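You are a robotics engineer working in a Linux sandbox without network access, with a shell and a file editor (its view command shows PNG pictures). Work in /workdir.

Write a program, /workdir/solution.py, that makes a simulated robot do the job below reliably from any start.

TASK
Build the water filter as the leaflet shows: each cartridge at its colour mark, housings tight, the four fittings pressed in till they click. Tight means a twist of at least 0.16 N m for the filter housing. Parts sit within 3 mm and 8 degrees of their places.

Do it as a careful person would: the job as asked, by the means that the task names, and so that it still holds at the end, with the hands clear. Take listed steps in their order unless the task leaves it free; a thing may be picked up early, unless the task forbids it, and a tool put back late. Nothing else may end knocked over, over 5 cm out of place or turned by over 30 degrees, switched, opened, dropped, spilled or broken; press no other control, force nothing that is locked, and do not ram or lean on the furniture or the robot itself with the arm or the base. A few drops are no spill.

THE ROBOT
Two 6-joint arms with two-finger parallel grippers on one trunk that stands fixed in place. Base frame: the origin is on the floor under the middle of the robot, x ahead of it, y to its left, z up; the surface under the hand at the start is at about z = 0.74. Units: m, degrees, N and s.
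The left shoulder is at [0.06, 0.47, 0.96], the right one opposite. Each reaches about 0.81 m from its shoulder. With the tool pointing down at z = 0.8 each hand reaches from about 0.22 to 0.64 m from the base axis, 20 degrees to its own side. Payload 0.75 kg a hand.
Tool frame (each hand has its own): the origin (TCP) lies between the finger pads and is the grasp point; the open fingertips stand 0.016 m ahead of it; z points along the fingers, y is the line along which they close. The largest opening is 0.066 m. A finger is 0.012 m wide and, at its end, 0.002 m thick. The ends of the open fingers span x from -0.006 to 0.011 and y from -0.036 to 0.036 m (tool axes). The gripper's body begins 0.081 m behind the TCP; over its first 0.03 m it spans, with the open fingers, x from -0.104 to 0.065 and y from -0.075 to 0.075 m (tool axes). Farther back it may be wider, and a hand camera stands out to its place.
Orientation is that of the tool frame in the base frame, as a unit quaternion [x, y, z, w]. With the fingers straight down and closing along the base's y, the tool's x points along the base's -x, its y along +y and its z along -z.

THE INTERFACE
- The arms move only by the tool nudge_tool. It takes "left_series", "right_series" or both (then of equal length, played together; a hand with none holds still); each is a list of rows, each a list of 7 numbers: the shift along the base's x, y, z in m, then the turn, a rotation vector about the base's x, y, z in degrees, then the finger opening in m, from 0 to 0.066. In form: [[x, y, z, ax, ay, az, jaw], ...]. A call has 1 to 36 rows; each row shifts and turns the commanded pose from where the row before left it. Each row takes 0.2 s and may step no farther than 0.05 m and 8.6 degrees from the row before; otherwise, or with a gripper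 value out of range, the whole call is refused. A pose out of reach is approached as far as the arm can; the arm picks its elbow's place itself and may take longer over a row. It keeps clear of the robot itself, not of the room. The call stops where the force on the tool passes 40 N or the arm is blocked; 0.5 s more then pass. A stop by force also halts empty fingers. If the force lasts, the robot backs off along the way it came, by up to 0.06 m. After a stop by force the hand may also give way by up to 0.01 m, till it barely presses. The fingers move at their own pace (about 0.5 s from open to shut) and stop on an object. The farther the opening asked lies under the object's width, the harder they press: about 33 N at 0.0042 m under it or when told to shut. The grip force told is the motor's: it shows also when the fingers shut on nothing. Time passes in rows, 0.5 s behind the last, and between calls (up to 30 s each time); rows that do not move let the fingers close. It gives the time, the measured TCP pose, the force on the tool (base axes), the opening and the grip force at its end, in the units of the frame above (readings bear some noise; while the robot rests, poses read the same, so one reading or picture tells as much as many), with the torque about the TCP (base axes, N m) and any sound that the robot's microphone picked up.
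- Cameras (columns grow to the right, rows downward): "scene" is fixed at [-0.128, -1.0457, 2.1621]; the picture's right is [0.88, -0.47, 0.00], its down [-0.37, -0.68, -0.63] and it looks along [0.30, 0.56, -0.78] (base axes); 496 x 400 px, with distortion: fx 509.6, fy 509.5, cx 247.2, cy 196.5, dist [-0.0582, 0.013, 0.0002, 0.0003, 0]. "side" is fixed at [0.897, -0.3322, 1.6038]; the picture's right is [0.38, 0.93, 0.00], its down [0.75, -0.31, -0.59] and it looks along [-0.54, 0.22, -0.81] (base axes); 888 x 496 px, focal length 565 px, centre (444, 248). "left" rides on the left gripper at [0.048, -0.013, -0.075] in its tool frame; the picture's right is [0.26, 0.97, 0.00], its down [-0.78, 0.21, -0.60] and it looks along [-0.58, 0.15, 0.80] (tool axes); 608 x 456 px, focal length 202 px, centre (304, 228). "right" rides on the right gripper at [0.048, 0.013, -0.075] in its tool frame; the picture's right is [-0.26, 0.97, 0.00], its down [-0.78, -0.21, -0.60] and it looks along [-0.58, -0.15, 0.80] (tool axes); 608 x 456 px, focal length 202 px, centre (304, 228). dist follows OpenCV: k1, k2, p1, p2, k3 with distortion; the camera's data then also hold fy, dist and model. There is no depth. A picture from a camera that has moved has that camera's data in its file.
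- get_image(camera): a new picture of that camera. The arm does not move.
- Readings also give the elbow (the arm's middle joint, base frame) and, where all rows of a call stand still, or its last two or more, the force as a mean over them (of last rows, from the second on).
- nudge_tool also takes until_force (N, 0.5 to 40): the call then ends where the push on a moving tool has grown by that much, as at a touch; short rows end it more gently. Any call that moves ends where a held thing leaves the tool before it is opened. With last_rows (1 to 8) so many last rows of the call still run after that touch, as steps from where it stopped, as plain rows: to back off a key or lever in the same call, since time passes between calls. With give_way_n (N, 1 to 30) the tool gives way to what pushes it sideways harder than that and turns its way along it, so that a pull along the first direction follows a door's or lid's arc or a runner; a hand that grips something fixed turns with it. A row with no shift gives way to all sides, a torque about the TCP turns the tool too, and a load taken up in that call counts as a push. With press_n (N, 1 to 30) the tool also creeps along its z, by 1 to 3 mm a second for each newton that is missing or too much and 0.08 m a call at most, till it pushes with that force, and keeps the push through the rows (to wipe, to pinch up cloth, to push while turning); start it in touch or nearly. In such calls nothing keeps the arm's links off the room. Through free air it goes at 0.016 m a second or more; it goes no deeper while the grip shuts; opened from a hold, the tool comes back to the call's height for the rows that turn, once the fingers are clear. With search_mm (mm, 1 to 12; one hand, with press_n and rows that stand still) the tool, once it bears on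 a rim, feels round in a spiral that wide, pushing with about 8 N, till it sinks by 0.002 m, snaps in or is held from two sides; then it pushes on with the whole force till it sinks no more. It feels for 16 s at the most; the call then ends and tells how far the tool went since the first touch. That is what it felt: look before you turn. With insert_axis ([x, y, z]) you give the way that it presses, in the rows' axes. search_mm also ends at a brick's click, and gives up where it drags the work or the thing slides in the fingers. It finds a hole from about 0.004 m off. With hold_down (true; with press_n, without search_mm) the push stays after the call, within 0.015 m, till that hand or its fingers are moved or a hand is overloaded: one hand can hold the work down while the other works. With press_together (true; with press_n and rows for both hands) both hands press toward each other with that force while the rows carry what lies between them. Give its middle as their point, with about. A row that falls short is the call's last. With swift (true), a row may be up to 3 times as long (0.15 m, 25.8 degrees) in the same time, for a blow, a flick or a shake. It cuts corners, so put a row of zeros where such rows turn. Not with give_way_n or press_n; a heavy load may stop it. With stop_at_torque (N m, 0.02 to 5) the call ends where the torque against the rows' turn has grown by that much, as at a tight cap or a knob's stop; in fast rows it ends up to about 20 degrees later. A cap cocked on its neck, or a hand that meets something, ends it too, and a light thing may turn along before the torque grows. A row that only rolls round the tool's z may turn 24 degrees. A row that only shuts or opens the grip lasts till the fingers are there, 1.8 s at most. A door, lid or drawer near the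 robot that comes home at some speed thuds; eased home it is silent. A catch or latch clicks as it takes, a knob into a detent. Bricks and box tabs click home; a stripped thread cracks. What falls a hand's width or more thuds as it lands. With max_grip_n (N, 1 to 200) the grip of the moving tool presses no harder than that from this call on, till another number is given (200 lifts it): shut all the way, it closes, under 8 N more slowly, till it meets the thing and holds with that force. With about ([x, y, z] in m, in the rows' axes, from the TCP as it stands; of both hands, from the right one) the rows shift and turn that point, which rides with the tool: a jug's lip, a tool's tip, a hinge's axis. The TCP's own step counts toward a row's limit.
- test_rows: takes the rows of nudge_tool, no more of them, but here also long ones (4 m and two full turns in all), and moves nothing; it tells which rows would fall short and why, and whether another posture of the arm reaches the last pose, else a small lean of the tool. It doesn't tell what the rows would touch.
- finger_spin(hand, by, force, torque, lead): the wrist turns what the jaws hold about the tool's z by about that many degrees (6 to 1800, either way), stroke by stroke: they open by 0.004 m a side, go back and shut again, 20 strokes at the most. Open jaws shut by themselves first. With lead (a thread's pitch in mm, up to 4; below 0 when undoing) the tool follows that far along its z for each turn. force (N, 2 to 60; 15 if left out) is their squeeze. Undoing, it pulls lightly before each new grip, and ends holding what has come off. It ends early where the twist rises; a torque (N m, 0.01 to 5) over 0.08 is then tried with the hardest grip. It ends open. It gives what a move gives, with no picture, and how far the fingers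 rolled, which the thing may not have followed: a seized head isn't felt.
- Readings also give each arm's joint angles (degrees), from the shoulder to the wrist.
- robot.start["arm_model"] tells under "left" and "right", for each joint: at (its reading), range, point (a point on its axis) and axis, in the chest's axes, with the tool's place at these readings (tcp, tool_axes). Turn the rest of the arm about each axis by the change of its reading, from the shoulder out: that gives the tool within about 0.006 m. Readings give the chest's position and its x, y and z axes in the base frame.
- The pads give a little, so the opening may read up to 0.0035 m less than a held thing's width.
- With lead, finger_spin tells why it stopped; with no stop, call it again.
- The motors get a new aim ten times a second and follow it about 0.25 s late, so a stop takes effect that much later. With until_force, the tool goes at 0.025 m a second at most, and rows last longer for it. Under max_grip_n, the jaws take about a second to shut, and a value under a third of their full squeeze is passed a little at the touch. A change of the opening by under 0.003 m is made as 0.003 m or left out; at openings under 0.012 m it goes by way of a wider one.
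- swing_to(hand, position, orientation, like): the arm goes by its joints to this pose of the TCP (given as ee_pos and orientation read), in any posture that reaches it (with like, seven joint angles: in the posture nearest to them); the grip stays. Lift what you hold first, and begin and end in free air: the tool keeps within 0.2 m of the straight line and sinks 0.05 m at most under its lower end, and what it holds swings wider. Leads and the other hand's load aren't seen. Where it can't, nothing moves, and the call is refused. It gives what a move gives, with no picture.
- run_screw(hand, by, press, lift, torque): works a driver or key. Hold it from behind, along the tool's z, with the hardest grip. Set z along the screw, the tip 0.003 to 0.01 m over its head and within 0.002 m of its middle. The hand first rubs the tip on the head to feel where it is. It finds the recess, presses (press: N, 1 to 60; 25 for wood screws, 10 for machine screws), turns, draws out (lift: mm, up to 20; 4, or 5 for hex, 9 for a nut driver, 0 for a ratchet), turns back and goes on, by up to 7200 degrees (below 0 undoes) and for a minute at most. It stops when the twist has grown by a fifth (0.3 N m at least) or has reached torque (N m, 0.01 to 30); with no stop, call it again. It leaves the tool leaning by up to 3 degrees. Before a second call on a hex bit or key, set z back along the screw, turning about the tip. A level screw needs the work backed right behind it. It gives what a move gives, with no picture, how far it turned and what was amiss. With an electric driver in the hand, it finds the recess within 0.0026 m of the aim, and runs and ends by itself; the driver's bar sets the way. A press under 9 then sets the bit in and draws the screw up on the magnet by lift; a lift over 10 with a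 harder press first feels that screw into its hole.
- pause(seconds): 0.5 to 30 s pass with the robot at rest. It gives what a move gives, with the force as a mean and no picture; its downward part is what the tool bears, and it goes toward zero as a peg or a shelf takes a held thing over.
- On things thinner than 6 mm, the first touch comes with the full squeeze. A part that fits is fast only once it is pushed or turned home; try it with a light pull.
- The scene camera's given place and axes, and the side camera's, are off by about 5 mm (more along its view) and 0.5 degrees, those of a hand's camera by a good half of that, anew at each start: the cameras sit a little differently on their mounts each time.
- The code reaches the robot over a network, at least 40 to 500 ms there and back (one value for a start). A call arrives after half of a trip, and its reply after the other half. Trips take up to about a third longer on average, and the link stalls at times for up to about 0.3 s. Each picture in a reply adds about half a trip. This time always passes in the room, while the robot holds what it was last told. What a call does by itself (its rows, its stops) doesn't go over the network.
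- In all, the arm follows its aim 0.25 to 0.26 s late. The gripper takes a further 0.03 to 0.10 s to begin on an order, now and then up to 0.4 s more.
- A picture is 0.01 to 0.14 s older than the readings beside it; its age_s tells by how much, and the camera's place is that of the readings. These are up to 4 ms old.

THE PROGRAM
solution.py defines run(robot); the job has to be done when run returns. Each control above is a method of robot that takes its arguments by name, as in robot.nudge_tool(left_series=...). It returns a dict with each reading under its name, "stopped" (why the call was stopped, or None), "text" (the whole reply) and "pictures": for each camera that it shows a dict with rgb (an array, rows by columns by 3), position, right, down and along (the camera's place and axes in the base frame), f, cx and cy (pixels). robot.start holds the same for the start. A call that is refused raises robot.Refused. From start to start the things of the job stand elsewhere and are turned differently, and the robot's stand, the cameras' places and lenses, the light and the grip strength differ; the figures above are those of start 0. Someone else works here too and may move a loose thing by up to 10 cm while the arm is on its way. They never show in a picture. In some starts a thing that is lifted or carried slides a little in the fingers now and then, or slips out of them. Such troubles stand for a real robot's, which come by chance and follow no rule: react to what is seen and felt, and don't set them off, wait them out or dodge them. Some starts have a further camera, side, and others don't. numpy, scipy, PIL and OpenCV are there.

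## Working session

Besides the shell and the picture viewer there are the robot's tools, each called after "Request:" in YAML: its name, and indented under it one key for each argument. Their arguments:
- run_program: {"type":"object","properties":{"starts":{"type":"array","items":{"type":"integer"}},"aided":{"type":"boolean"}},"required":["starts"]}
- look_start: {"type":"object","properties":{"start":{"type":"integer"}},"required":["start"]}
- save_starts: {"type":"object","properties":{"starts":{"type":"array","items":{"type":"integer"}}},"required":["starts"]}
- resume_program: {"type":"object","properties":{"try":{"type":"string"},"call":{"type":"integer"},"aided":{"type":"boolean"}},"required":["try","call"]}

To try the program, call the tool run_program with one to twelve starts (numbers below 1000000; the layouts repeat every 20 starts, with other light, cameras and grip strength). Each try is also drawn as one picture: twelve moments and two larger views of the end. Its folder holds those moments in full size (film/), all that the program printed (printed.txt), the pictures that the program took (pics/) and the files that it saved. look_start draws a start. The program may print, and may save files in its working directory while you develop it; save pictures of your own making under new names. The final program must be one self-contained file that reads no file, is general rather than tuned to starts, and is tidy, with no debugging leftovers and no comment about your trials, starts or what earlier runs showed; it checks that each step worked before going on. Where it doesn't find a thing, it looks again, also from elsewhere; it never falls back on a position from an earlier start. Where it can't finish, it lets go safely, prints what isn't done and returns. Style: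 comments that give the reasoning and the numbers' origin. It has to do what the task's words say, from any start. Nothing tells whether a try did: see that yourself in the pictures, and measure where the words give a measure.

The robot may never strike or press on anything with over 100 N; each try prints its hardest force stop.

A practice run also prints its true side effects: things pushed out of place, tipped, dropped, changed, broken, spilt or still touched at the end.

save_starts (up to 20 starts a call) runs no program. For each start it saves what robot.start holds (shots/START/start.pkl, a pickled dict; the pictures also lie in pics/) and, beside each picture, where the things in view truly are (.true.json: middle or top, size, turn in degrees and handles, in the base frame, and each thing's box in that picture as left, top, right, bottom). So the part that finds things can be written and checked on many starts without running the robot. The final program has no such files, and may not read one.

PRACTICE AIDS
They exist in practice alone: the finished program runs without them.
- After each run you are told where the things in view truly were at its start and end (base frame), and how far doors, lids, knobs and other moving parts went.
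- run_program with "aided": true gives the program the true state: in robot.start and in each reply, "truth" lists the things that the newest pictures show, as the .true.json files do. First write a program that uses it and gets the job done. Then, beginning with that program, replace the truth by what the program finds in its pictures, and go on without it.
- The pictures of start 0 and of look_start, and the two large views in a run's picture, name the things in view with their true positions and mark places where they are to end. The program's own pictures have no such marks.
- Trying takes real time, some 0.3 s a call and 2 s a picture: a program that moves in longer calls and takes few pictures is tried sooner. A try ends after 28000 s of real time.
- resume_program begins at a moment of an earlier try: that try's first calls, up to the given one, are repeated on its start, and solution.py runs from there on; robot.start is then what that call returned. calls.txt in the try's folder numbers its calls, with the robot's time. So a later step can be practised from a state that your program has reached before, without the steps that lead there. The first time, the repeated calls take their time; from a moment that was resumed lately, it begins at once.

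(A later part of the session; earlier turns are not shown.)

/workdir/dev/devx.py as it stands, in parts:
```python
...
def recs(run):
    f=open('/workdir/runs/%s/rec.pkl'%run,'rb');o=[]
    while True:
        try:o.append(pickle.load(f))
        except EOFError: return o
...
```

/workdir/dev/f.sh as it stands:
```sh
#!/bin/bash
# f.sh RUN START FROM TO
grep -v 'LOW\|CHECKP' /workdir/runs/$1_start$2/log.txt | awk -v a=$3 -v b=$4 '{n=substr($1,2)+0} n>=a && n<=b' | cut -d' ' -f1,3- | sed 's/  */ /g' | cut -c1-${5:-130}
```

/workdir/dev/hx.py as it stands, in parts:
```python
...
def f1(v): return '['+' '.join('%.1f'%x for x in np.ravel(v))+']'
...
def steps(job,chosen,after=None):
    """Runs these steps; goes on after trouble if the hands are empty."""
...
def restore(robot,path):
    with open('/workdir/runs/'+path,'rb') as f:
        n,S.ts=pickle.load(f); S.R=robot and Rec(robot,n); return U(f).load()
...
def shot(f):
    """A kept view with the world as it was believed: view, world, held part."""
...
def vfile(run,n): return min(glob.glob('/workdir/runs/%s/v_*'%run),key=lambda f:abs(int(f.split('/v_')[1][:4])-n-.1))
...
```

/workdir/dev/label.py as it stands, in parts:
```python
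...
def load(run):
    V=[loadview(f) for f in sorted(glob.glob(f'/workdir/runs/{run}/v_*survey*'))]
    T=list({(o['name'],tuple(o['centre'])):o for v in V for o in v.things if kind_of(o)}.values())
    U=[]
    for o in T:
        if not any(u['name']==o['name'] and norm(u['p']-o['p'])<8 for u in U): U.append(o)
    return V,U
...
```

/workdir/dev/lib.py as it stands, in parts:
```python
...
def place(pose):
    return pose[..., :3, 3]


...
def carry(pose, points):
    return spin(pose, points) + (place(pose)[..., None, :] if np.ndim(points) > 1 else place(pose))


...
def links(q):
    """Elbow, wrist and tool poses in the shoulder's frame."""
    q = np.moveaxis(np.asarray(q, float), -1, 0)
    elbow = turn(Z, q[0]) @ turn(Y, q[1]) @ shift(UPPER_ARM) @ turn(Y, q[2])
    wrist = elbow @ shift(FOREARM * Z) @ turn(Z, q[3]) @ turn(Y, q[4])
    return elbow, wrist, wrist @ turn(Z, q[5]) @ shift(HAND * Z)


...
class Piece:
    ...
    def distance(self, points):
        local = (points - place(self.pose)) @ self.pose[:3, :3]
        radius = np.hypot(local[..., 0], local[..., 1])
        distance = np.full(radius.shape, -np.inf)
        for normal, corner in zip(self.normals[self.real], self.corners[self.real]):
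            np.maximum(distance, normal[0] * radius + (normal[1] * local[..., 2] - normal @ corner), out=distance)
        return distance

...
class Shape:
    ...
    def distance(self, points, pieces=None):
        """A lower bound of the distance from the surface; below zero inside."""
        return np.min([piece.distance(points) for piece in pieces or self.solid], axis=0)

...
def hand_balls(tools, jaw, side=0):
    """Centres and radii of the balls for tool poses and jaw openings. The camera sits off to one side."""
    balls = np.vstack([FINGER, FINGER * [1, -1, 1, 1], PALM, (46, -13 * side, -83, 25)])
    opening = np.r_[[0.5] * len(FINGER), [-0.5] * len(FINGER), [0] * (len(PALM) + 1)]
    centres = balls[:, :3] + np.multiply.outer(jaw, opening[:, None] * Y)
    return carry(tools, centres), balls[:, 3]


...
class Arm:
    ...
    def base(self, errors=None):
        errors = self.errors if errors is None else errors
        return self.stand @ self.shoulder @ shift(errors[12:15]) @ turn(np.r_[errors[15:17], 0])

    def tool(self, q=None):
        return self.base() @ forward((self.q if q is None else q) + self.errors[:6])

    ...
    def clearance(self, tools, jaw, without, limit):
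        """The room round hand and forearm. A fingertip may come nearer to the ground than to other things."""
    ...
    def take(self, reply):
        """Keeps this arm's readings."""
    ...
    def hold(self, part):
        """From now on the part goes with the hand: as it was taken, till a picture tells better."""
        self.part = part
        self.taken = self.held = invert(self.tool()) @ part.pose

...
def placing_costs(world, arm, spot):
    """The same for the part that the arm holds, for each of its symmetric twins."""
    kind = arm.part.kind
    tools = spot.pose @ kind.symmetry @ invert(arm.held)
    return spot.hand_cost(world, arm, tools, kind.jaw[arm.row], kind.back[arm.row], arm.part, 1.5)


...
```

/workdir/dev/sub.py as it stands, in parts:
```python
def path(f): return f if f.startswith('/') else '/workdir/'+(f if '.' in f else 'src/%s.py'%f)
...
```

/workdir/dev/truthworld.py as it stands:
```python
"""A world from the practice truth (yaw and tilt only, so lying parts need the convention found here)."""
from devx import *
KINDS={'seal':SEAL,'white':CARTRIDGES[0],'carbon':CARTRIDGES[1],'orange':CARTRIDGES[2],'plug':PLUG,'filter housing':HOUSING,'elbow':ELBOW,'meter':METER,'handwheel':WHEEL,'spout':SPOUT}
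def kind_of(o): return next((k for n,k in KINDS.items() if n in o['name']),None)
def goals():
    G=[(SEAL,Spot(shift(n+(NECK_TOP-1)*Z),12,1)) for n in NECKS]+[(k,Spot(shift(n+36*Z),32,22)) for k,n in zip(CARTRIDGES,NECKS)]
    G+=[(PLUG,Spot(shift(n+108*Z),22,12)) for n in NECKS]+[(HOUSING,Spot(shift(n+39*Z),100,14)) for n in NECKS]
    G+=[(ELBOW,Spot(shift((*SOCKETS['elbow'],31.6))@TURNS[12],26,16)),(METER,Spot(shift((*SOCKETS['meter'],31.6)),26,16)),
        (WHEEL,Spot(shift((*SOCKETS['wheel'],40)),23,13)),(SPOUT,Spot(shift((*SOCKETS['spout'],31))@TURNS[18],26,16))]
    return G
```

View /tmp/p.png

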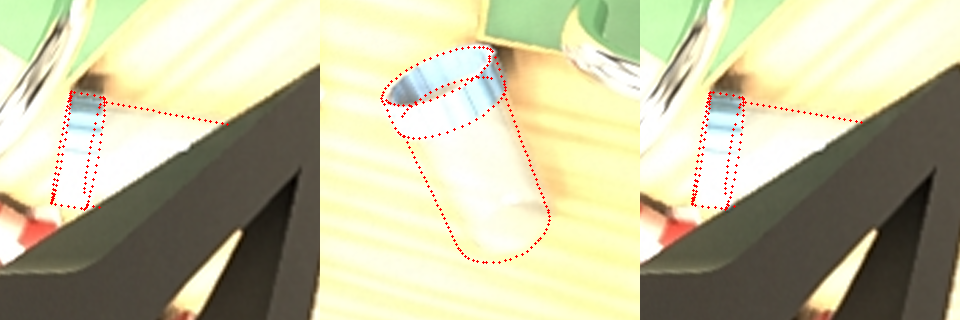

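```bash
cd /workdir/dev && cat > t.py <<'E'
import glob,cv2,numpy as np,re,os
seen={}
for d in sorted(glob.glob('/workdir/runs/*_start*'))+sorted(glob.glob('/workdir/shots/*')):
    k=int(re.findall(r'\d+',os.path.basename(d))[-1])
    if k in seen: continue
    r=[]
    for c in ('left','right'):
        f=sorted(glob.glob(d+'/pics/*%s.png'%c))
        if not f: break
        im=cv2.imread(f[0])[...,::-1].astype(float)/255
        g=(im[...,1]>1.12*im[...,0])&(im[...,1]>1.15*im[...,2])
        r.append(np.median(im[...,1][g]) if g.sum()>500 else np.nan)
    if len(r)==2: seen[k]=r
print(len(seen)); a=np.array(list(seen.values()))
print(np.sort(a.ravel()).round(2))
print(sorted(((round(max(v),2),k,'LR'[int(np.argmax(v))]) for k,v in seen.items()),reverse=True)[:16])
print(sorted(((round(min(v),2),k,'LR'[int(np.argmin(v))]) for k,v in seen.items()))[:10])
E
python3 t.py; grep -h stock ../runs/03[12]*/log.txt | cut -d' ' -f4- | cut -c1-140
```

```text
76
[0.36 0.38 0.39 0.39 0.39 0.4  0.4  0.41 0.42 0.42 0.42 0.42 0.42 0.43
 0.43 0.44 0.44 0.44 0.44 0.44 0.44 0.44 0.44 0.44 0.44 0.45 0.45 0.45
 0.45 0.46 0.46 0.46 0.46 0.46 0.46 0.46 0.46 0.47 0.47 0.47 0.47 0.47
 0.47 0.47 0.47 0.47 0.47 0.47 0.47 0.47 0.48 0.48 0.48 0.48 0.48 0.48
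 0.48 0.48 0.48 0.49 0.49 0.49 0.49 0.49 0.49 0.49 0.49 0.49 0.49 0.49
 0.5  0.5  0.5  0.5  0.5  0.5  0.5  0.5  0.5  0.5  0.51 0.51 0.51 0.51
 0.51 0.51 0.51 0.51 0.51 0.52 0.52 0.52 0.52 0.52 0.52 0.52 0.52 0.53
 0.53 0.53 0.53 0.53 0.53 0.53 0.53 0.53 0.53 0.53 0.54 0.54 0.55 0.55
 0.55 0.55 0.55 0.55 0.55 0.55 0.55 0.55 0.55 0.55 0.55 0.55 0.55 0.56
 0.56 0.56 0.57 0.57 0.57 0.57 0.57 0.58 0.58 0.58 0.58 0.58 0.58 0.59
 0.59 0.59 0.6  0.6  0.6  0.61 0.62 0.65 0.66 0.69 0.69 0.8 ]
[(np.float64(0.8), 61, 'R'), (np.float64(0.69), 18, 'L'), (np.float64(0.69), 4, 'L'), (np.float64(0.66), 1037, 'L'), (np.float64(0.65), 1021, 'L'), (np.float64(0.62), 1034, 'L'), (np.float64(0.61), 7, 'L'), (np.float64(0.6), 76, 'R'), (np.float64(0.6), 51, 'R'), (np.float64(0.6), 8, 'L'), (np.float64(0.59), 45, 'L'), (np.float64(0.59), 29, 'R'), (np.float64(0.59), 17, 'R'), (np.float64(0.58), 77, 'L'), (np.float64(0.58), 70, 'L'), (np.float64(0.58), 64, 'L')]
[(np.float64(0.36), 41, 'R'), (np.float64(0.38), 22, 'R'), (np.float64(0.39), 8, 'R'), (np.float64(0.39), 27, 'R'), (np.float64(0.39), 1033, 'R'), (np.float64(0.4), 1, 'R'), (np.float64(0.4), 1030, 'R'), (np.float64(0.41), 64, 'R'), (np.float64(0.42), 0, 'R'), (np.float64(0.42), 7, 'R')]
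ora1.39 plu1.40 plu1.35 plu1.33 hou1.01 hou0.97 hou0.98 bla1.06 sea1.06 sea1.01 sea1.01 whi1.20 han1.08 elb1.27 met1.11 spo0.76 ['whi', 'bla
ora1.38 plu1.27 plu1.04 plu0.92 hou0.91 hou0.91 hou0.84 bla1.15 sea1.00 sea1.00 sea0.92 whi1.31 han1.09 elb1.13 met0.98 spo0.94 ['whi', 'bla
ora1.33 plu1.32 plu1.28 plu1.28 hou0.93 hou0.86 hou0.77 bla1.18 sea1.04 sea1.04 sea0.89 whi1.20 han1.00 elb1.32 met1.09 spo0.76 ['whi', 'bla
ora1.36 plu1.31 plu1.29 plu1.25 hou0.94 hou0.89 hou0.86 bla1.20 sea0.98 sea0.93 sea0.88 whi1.29 han0.73 elb1.21 met1.04 spo0.73 ['whi', 'bla
ora1.38 plu1.30 plu0.91 plu0.82 hou0.96 hou0.88 hou0.90 bla1.02 sea0.96 sea0.91 sea0.89 whi1.32 han1.09 elb1.08 met1.05 spo0.80 ['whi', 'bla
ora1.44 plu1.33 plu1.26 plu1.09 hou0.97 hou0.96 hou0.81 bla1.17 sea1.02 sea0.95 sea0.91 whi1.35 han0.73 elb1.42 met1.01 spo0.81 ['whi', 'bla
ora1.17 plu1.37 plu1.34 plu1.26 hou0.94 hou0.83 hou0.81 bla1.21 sea1.10 sea0.96 sea0.94 whi1.31 han1.08 elb1.28 met0.71 spo0.96 ['whi', 'bla
ora1.48 plu1.37 plu1.33 plu0.68 hou1.05 hou0.95 hou0.92 bla1.12 sea1.05 sea1.03 sea0.87 whi1.43 han1.13 elb1.29 met0.65 spo1.00 ['whi', 'bla
ora1.36 plu1.31 plu1.28 plu1.04 hou0.96 hou0.89 hou0.92 bla0.96 sea1.03 sea0.96 sea0.80 whi1.30 han1.14 elb1.22 met0.79 spo0.92 ['whi', 'bla
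ora1.40 plu1.25 plu0.93 plu0.78 hou1.00 hou0.95 hou0.87 bla1.16 sea1.13 sea1.06 sea0.91 whi1.25 han1.15 elb1.12 met0.98 spo0.73 ['whi', 'bla
ora1.41 plu1.35 plu1.01 plu0.90 hou1.08 hou0.97 hou0.93 bla1.13 sea1.06 sea0.98 sea0.97 whi1.26 han1.12 elb1.32 met0.76 spo0.71 ['whi', 'bla
ora1.31 plu1.35 plu1.17 plu0.91 hou0.89 hou0.82 hou0.81 bla1.02 sea1.06 sea0.94 sea0.94 whi1.23 han1.16 elb1.21 met1.08 spo0.75 ['whi', 'bla
ora1.18 plu1.22 plu1.02 plu0.91 hou1.00 hou0.91 hou0.14 bla1.12 sea1.01 sea0.96 sea0.79 whi1.28 han1.01 elb1.07 met0.32 spo0.79 ['whi', 'bla
ora1.35 plu1.29 plu1.26 plu0.99 hou0.85 hou0.91 hou0.88 bla1.02 sea0.99 sea0.92 sea0.86 whi1.32 han0.99 elb1.25 met1.12 spo0.83 ['whi', 'bla
ora1.08 plu1.32 plu1.31 plu1.29 hou1.06 hou0.85 hou0.82 bla1.29 sea1.13 sea1.00 sea1.02 whi1.27 han1.09 elb1.27 met1.01 spo0.74 ['whi', 'bla
ora1.46 plu1.37 plu1.26 plu1.11 hou1.00 hou0.92 hou0.95 bla1.17 sea1.12 sea1.06 sea0.94 whi1.17 han1.21 elb1.30 met1.02 spo0.79 ['whi', 'bla
ora1.28 plu1.29 plu1.17 plu1.03 hou1.08 hou0.91 hou0.80 bla1.20 sea1.03 sea1.03 sea0.86 whi1.12 han1.09 elb1.30 met0.82 spo0.80 ['whi', 'bla
ora1.23 plu1.38 plu1.32 plu1.27 hou1.01 hou1.00 hou0.89 bla1.14 sea1.04 sea1.01 sea0.96 whi1.20 han1.04 elb1.17 met1.05 spo0.79 ['whi', 'bla
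ora1.41 plu1.40 plu1.37 plu1.13 hou0.95 hou0.90 hou0.87 bla1.08 sea0.96 sea0.93 sea0.84 whi1.28 han1.04 elb1.15 met1.12 spo0.70 ['whi', 'bla
ora1.25 plu1.39 plu1.34 plu0.98 hou0.96 hou0.89 hou0.82 bla0.91 sea1.12 sea1.03 sea1.01 whi1.34 han0.99 elb1.23 met1.02 spo0.67 ['whi', 'bla
ora1.41 plu1.44 plu1.32 plu0.99 hou1.02 hou0.96 hou0.85 bla0.98 sea1.10 sea1.00 sea0.93 whi1.34 han1.18 elb1.21 met0.99 spo0.82 ['whi', 'bla
ora1.23 plu1.32 plu1.28 plu0.97 hou1.02 hou1.00 hou0.82 bla1.12 sea0.97 sea0.94 sea0.77 whi1.24 han1.17 elb1.23 met0.88 spo0.79 ['whi', 'bla
ora1.44 plu1.26 plu0.88 plu0.75 hou1.01 hou0.97 hou0.89 bla1.21 sea1.05 sea0.93 sea0.86 whi1.22 han1.16 elb0.84 met1.01 spo0.71 ['whi', 'bla
ora1.34 plu1.32 plu1.03 plu1.16 hou1.02 hou0.97 hou0.92 bla0.98 sea1.01 sea0.95 sea0.88 whi1.23 han1.06 elb1.28 met1.00 spo0.65 ['whi', 'bla
```

```bash
cd /workdir/dev && cat > t.py <<'E'
from hx import *
job=restore(None,'032_start70/ck_12.pkl'); W=job.world; a=job.arms[1]; l=job.arms[0]
R=recs('032_start70')
for n,kw,r,k in R:
    if k in (431,432,434,435,436):
        a.take(r); l.take(r); T=a.tool(); print(k,f1(place(T)),'z',f1(T[:3,2]),'x',f1(T[:3,0]),'q',f1(a.q/DEG),'clear',a.clearance(T[None],6.5,[],60), 'L',f1(place(l.tool())))
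        c,rad=hand_balls(T,6.5,-1); d=W.distance(c,rad,[],60); j=d.argmin(); print('   ball',j,f1(c[j]),rad[j],d[j]); print('   elbow',f1(carry(a.base(),place(links(a.q)[0]))),'wrist',f1(carry(a.base(),place(links(a.q)[1]))),r['right_joint angles'])
        if k==436: print(r['text'][:1500]); print(np.array(kw['right_series'])[20:].round(3))
print(W.leaflet)
E
python3 t.py
```

```text
431 [109.4 -280.1 20.0] z [-0.0 -0.0 -1.0] x [0.7 -0.7 0.0] q [15.7 26.8 113.6 -1.7 38.6 -115.4] clear [-0.32] L [-11.4 559.5 334.2]
   ball 3 [103.6 -282.1 11.0] 2.3 -0.32430332477381185
   elbow [-74.3 -333.2 450.3] wrist [109.3 -284.0 218.2] [15.7, 26.8, 0.0, 113.5, -1.7, 38.6, -115.5]
432 [109.8 -281.2 48.3] z [-0.0 -0.0 -1.0] x [0.7 -0.7 0.0] q [15.8 22.9 112.9 -2.3 43.5 -115.0] clear [16.47] L [-11.4 559.5 334.2]
   ball 18 [112.5 -278.3 33.3] 1.0 16.47118756781961
   elbow [-90.5 -337.2 462.6] wrist [110.2 -283.2 246.4] [15.8, 22.9, 0.0, 112.9, -2.3, 43.4, -115.1]
434 [72.3 -157.1 189.5] z [0.0 0.5 -0.9] x [-0.3 -0.8 -0.5] q [20.8 4.4 114.3 34.4 52.5 -70.0] clear [60.] L [-11.4 559.5 334.2]
   ball 0 [68.8 -147.8 177.4] 1.0 60.0
   elbow [-178.6 -353.3 504.5] wrist [68.1 -263.6 359.2] [20.9, 4.4, 0.0, 114.2, 34.3, 52.6, -69.9]
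435 [50.0 -8.9 248.2] z [-0.1 1.0 -0.2] x [-0.9 -0.0 0.5] q [28.4 16.8 111.6 90.7 64.7 -4.7] clear [60.] L [-11.4 559.5 334.2]
   ball 0 [50.4 6.7 248.1] 1.0 60.0
   elbow [-128.6 -315.1 479.7] wrist [78.8 -206.6 292.1] [28.4, 16.8, 0.0, 111.6, 90.7, 64.7, -4.7]
436 [123.4 64.8 161.2] z [-0.0 1.0 0.1] x [-0.1 -0.1 1.0] q [32.8 46.8 92.4 117.0 72.2 31.5] clear [-15.46] L [-11.4 559.5 334.2]
   ball 40 [183.6 -30.3 147.4] 27.0 -15.459987011339724
   elbow [-36.4 -244.2 371.0] wrist [128.6 -140.5 142.9] [32.8, 46.8, 0.0, 92.4, 117.1, 72.2, 31.3]
time: 1145.6
left_ee_pos: [0.309, 0.4717, 1.0841]
left_orientation: [-0.004, 0.991, 0.001, 0.132]
left_contact_force: [-1.1, 0.2, 0.4]
left_wrist_torque: [0.03, 0.02, 0.01]
left_grip_width: 0.066
left_finger_force: 0.0
left_joint angles: [-0.4, -30.7, 0.0, 115.2, 0.0, 80.3, 0.0]
left_elbow: [-0.0421, 0.4691, 1.2481]
right_ee_pos: [0.4398, -0.0238, 0.905]
right_orientation: [0.465, 0.508, 0.527, -0.498]
right_contact_force: [2.2, -0.5, 4.8]
right_wrist_torque: [-1.35, 0.55, 0.18]
right_grip_width: 0.0065
right_finger_force: 33.8
right_joint angles: [32.8, 46.8, 0.0, 92.4, 117.1, 72.2, 31.3]
right_elbow: [0.2778, -0.3288, 1.122]
right joints allow a turn about the tool's z of: [140.0, -200.0]
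chest position: [-0.0001, 0.0002, 0.96]
chest axes: [[1.0, 0.0001, 0.0001], [-0.0001, 1.0, 0.0], [-0.0001, 0.0, 1.0]]
stops so far: 1, the hardest at 62 N
stopped in row 30 (right hand): the force on the tool passed its limit at 62 N (the readings are from after the stop); the commanded pose is now the measured one
[[ 0.01  0.   -0.01 -0.56  0.88  0.01  0.  ]
 [ 0.01  0.   -0.02 -0.55  0.87  0.01  0.  ]
 [ 0.01  0.   -0.02 -0.55  0.86  0.01  0.  ]
 [ 0.    0.   -0.02 -0.54  0.85  0.01  0.  ]
 [ 0.    0.   -0.02 -0.54  0.85  0.01  0.  ]
 [ 0.    0.   -0.02 -0.54  0.84  0.01  0.  ]
 [ 0.    0.   -0.02 -0.53  0.83  0.01  0.  ]
 [ 0.    0.   -0.02 -0.53  0.83  0.01  0.  ]
 [ 0.    0.   -0.02 -0.52  0.82  0.01  0.  ]
 [ 0.    0.   -0.02 -0.52  0.82  0.01  0.  ]
 [ 0.    0.   -0.01 -0.36  0.57  0.    0.  ]
 [ 0.    0.   -0.01 -0.18  0.28  0.    0.  ]
 [ 0.    0.   -0.   -0.09  0.14  0.    0.  ]
 [-0.    0.   -0.    0.    0.    0.    0.  ]
 [-0.    0.   -0.    0.    0.    0.    0.  ]
 [-0.    0.   -0.    0.    0.    0.    0.  ]]
[[  0.88  -0.02   0.48 318.4 ]
 [  0.02   1.     0.01 -10.49]
 [ -0.48   0.     0.88 -11.  ]
 [  0.     0.     0.     1.  ]]
```

```bash
cd /workdir/dev && ./f.sh 032 70 420 434 170; cat > t.py <<'E'
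from hx import *
job=restore(None,'032_start70/ck_12.pkl'); W=job.world; a=job.arms[1]; l=job.arms[0]
R=recs('032_start70')
v,W2,p2=shot(vfile('032_start70',433))
p=[p for p in W.parts if p.kind is ELBOW][0]; p.pose=p2.pose
for n,kw,r,k in R:
    if k==432: a.take(r)
a.hold(p); a.row=np.nonzero(ELBOW.width<8)[0][0]
goal=job.steps()[12][1]
print(placing_costs(W,a,goal))
T=aim(a,goal); print(T)
for h in (0,26):
  T=aim(a,goal,h); c,rad=hand_balls(T,21.6,-1); d=W.distance(c,rad,[p],60); j=d.argmin(); print('   ball',j,f1(c[j]),rad[j],d[j], a.clearance(T[None],21.6,[p],10))
print([(q.kind.name,f1(q.middle),q.fitted) for q in W.parts])
E
python3 t.py
```

```text
#420 sweep 1069+7 Tz 0.38 F [1.8 1.6 0.1] w52.2 T-B[-1.4 0.2 -9.0] t0/0 y60/1 slip [0.1 2.5 0.5]
#421 sweep 1076+7 Tz 0.46 F [-0.4 -0.1 2.0] w52.5 T-B[-1.4 0.2 -9.0] t0/0 y57/1 slip [0.1 2.5 0.5]
#422 let go
#424 DONE hou11 in 204
#424 STEP elb12 [126.8 -287.4 8.1] tilt 90 wall 4302
#424 route elbow 19.9 right row 464 [([83, -81, 8], 90), ([129, -15, 33], 0)] 
#426 confirm True 0.92 moved [-0.3 1.5 0.0] T-B[-0.0 -0.5 -0.1] t90/90 y146/42
#431 hold w6.5 lean 0 T-B[0.2 -0.3 -0.1] t89/90 y145/42
#433 inhand 0.76/0.77 at [107.0 -278.3 36.7] moved [0.4 -0.6 0.6] T-B[0.5 -0.6 -1.1] t89/89 y116/42 w6.5
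#433 route elbow 11.3 right row 0 
[8.13]
[[  0.     1.     0.   128.2 ]
 [ -0.01  -0.     1.    61.09]
 [  1.    -0.     0.01  36.33]
 [  0.     0.     0.     1.  ]]
   ball 47 [127.8 -46.4 -44.4] 34.0 -78.39380860819932 [0.15]
   ball 46 [127.9 -46.6 11.6] 36.0 -55.33936796904541 [-52.34]
[('orange cartridge', '[188.8 -58.8 78.0]', True), ('plug', '[187.9 117.2 120.0]', True), ('plug', '[188.4 29.2 120.0]', True), ('plug', '[188.8 -58.8 120.0]', True), ('housing', '[188.8 -58.8 89.0]', True), ('housing', '[188.4 29.2 89.0]', True), ('housing', '[187.9 117.2 89.0]', True), ('black cartridge', '[188.4 29.2 78.0]', True), ('seal', '[188.4 29.2 35.4]', True), ('seal', '[188.8 -58.8 35.4]', True), ('seal', '[187.9 117.2 35.4]', True), ('white cartridge', '[187.9 117.2 78.0]', True), ('handwheel', '[22.1 -238.2 11.4]', False), ('elbow', '[126.6 -287.3 36.5]', False), ('meter', '[5.0 -166.7 18.3]', False), ('spout', '[190.4 -338.9 70.8]', False)]
```

```bash
cd /workdir && cp -r src bak/src_c12a && cat dev/sliptest2.py | head -50; cat dev/sub.py; for d in runs/03[012]_start*; do grep -v 'LOW\|CHECKP' $d/log.txt | awk -v s=${d##*/} '/STEP/{st=$4} st ~ /spo/ && /push/ {printf "%s/%s ", $4, $8} /snap/ && st ~ /spo/ {printf "SNAP "} /DONE spo/{print s}' ; done | cut -c1-200; grep -h -B1 'let go' runs/032*/log.txt | grep 'push' | grep 'y-[0-9]*/-[89][0-9] ' | grep -v 'push 1 ' | cut -d' ' -f4- | cut -c1-120
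```

```text
from sliptest import *
rng=np.random.default_rng(0); out=[]
for k,f in samples(['030','031'],sys.argv[1].split(','),int(sys.argv[2])):
    v,W,p=shot(f); T=v.tool; true=p.pose.copy(); ev=[Evidence(v,W,p)]
    pads=T@shift(PAD+10*Z); down=-Z+T[2,1]*T[:3,1]
    err=lambda pose:norm(carry(pose,p.kind.marks[:2])-carry(true,p.kind.marks[:2])).max()
    for s in (0,rng.uniform(5,10),rng.uniform(10,25 if k in('housing','spout','cartridge') else 13)):
        taken=shift(-s*down)@about(place(pads),T[:3,1],(s>0)*rng.normal()*4*DEG)@true
        give=doubt(pads,taken,(.5,.3,.5),(.7,1,.7))
        if k=='seal':
            pinch=axes(np.cross(pads[:3,1],taken[:3,2]),pads[:3,1],taken[:3,2],place(pads)); give=doubt(pinch,taken,(2,.3,.6),(2.5,2,2))
        R=[fit(W,[v],p,taken,give,(2.5,1.2)),fit(W,[v],p,taken,doubt(pads,taken,(4,.5,4),(3,10,3)),(12,6,2.5,1.2))]
        R+=[fit(W,[v],p,g,doubt(pads,g,(2.5,.5,2.5),(2,7,2)),(6,2.5,1.2)) for g in shift(np.arange(0,25,8)[:,None]*down)@taken]
        out.append((k,f,s,[(r[0],colour_score(ev,p.shape,r[1][None])[0],err(r[1])) for r in R]))
pickle.dump(out,open('/tmp/slip_%s.pkl'%sys.argv[1],'wb'))
def path(f): return f if f.startswith('/') else '/workdir/'+(f if '.' in f else 'src/%s.py'%f)
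def sub(f,*pairs):
    f=path(f); s=open(f).read()
    for a,b in pairs:
        assert a in s,(f,a); s=s.replace(a,b)
    open(f,'w').write(s)
def cut(f,a,b,new):
    f=path(f); s=open(f).read(); i=s.index(a); j=s.index(b,i) if b else len(s); open(f,'w').write(s[:i]+new+s[j:])
1.5/10.4 1.5/10.1 1.5/10.0 1.5/9.5 1.5/-7.0 1.5/-5.2 1/1.8 1.5/10.5 1.5/-3.4 5/4.0 12/2.0 18/-2.2 24/-2.3 SNAP 30/-3.6 15.0/-3.6 030_start22
1.5/-5.5 1.5/-2.1 5/2.4 12/2.1 18/1.5 SNAP 24/0.5 12.0/0.2 030_start27
1.5/-1.1 5/2.1 12/1.9 SNAP 18/0.7 9.0/0.8 030_start32
1.5/7.6 1.5/-6.4 5/0.6 12/0.4 18/0.2 SNAP 24/-3.6 12.0/-2.7 030_start36
1.5/8.9 1.5/8.8 1.5/-2.0 5/3.0 12/1.9 18/1.8 SNAP 24/0.4 031_start41
1.5/-2.7 5/1.8 12/1.6 SNAP 18/0.9 031_start46
1.5/-3.4 5/1.8 12/1.7 18/1.4 SNAP 24/0.2 031_start47
1.5/-1.8 5/1.3 12/1.2 18/1.0 SNAP 24/0.0 031_start55
1.5/-3.9 5/1.2 12/0.7 18/0.6 SNAP 24/-1.2 031_start56
1.5/-2.9 1/4.6 1.5/-3.0 5/2.0 12/1.7 18/1.5 SNAP 24/-0.0 032_start63
1.5/-2.6 5/1.8 12/1.4 SNAP 18/0.1 032_start64
1.5/-1.4 1/7.1 1.5/-1.1 5/1.6 12/1.4 SNAP 18/0.7 032_start72
1.5/-3.7 5/1.7 12/1.9 SNAP 18/0.9 032_start74
1.5/-2.8 5/1.5 12/1.1 18/1.1 24/-4.2 SNAP 30/-4.6 032_start76
 push 24 err [0.2 0.2 -0.0 0.0 0.0 -0.0] T-B[-2.4 -1.3 1.0] t0/0 y-89/-90 Fz25.9 
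 push 18 err [-0.7 0.4 0.1 0.2 0.1 -0.3] T-B[1.3 -1.0 1.0] t0/0 y-89/-90 Fz23.0 
 push 18 err [-0.1 0.4 0.7 -0.0 0.2 0.2] T-B[1.4 -0.7 0.3] t0/0 y-87/-91 Fz21.5 
 push 18 err [-0.5 -0.1 0.9 0.4 0.0 -0.5] T-B[1.5 -0.6 0.3] t0/0 y-90/-91 Fz23.7 
 push 30 err [-0.4 0.8 -4.6 0.7 0.7 0.2] T-B[-0.3 -2.1 6.0] t0/1 y-89/-89 Fz18.5 
```

```bash
cd /workdir/dev && ls /tmp/slip_*; python3 - <<'E'
import pickle,glob,numpy as np
D=[r for f in glob.glob('/tmp/slip_*.pkl') for r in pickle.load(open(f,'rb'))]
for k in sorted({d[0] for d in D}):
    for name,lo,hi in (('none',-1,0.1),('small',4,10),('big',10,99)):
        rows=[]
        for kk,f,s,R in D:
            if kk==k and lo<s<=hi:
                R=np.array(R); sc=R[:,0]+.3*R[:,1]; j=2+sc[2:].argmax(); rows.append((sc[j]-sc[0],R[j,0],R[j,2]))
        rows=np.array(rows)
        if len(rows): print(k,name,len(rows),'margin pct10/50/90/max',np.percentile(rows[:,0],[10,50,90,100]).round(2),'share',np.percentile(rows[:,1],[10,50,90]).round(2),'err',np.percentile(rows[:,2],[50,90]).round(1))
E
./f.sh 032 72 505 560 150 | grep -A30 'STEP spo' | head -32
```

```text
/tmp/slip_housing,spout,plug,elbow.pkl
/tmp/slip_seal,cartridge,meter,handwheel.pkl
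cartridge none 26 margin pct10/50/90/max [-0.05 -0.    0.01  0.02] share [0.39 0.56 0.74] err [1.3 2.7]
cartridge small 26 margin pct10/50/90/max [0.13 0.31 0.47 0.62] share [0.37 0.56 0.74] err [1.4 3.3]
cartridge big 26 margin pct10/50/90/max [0.22 0.42 0.57 0.87] share [0.37 0.56 0.74] err [1.2 5.4]
elbow none 22 margin pct10/50/90/max [0.01 0.02 0.07 0.15] share [0.35 0.47 0.59] err [1.3 2.9]
elbow small 22 margin pct10/50/90/max [0.13 0.28 0.51 0.82] share [0.37 0.46 0.58] err [1.5 2.8]
elbow big 22 margin pct10/50/90/max [0.21 0.38 0.64 0.72] share [0.34 0.46 0.58] err [1.5 2.7]
handwheel none 24 margin pct10/50/90/max [-0.    0.02  0.05  0.06] share [0.49 0.53 0.61] err [1.3 2.1]
handwheel small 24 margin pct10/50/90/max [0.12 0.45 0.66 0.83] share [0.5  0.55 0.62] err [1.7 3.2]
handwheel big 24 margin pct10/50/90/max [0.36 0.56 0.77 0.78] share [0.5  0.55 0.62] err [1.6 3.4]
housing none 28 margin pct10/50/90/max [-0.01  0.01  0.03  0.08] share [0.28 0.35 0.39] err [1.8 3.3]
housing small 28 margin pct10/50/90/max [0.09 0.19 0.28 0.31] share [0.28 0.35 0.37] err [2.2 4.9]
housing big 28 margin pct10/50/90/max [0.17 0.25 0.37 0.41] share [0.28 0.34 0.39] err [2.2 5.3]
meter none 23 margin pct10/50/90/max [-0.04  0.02  0.07  0.43] share [0.3  0.43 0.51] err [2.4 7.3]
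meter small 23 margin pct10/50/90/max [0.15 0.33 0.46 0.57] share [0.31 0.42 0.5 ] err [2.5 7.1]
meter big 23 margin pct10/50/90/max [0.23 0.39 0.5  0.62] share [0.32 0.45 0.51] err [2.7 6.2]
plug none 23 margin pct10/50/90/max [0.   0.02 0.05 0.13] share [0.46 0.56 0.66] err [1.5 7.1]
plug small 23 margin pct10/50/90/max [0.25 0.46 0.66 0.72] share [0.49 0.57 0.67] err [1.3 6.5]
plug big 23 margin pct10/50/90/max [0.39 0.56 0.68 0.74] share [0.45 0.55 0.66] err [1.6 6.2]
seal none 40 margin pct10/50/90/max [0.01 0.02 0.05 0.09] share [0.55 0.61 0.67] err [1.4 3. ]
seal small 40 margin pct10/50/90/max [0.12 0.36 0.54 0.69] share [0.55 0.61 0.67] err [1.5 3.2]
seal big 40 margin pct10/50/90/max [0.35 0.47 0.7  0.9 ] share [0.54 0.62 0.67] err [1.5 3.1]
spout none 19 margin pct10/50/90/max [-0.03  0.01  0.06  0.06] share [0.35 0.42 0.48] err [ 5.5 15.4]
spout small 19 margin pct10/50/90/max [0.05 0.17 0.26 0.33] share [0.34 0.41 0.49] err [ 6.1 10.8]
spout big 19 margin pct10/50/90/max [0.12 0.25 0.35 0.38] share [0.35 0.41 0.49] err [ 5.2 10.3]
```

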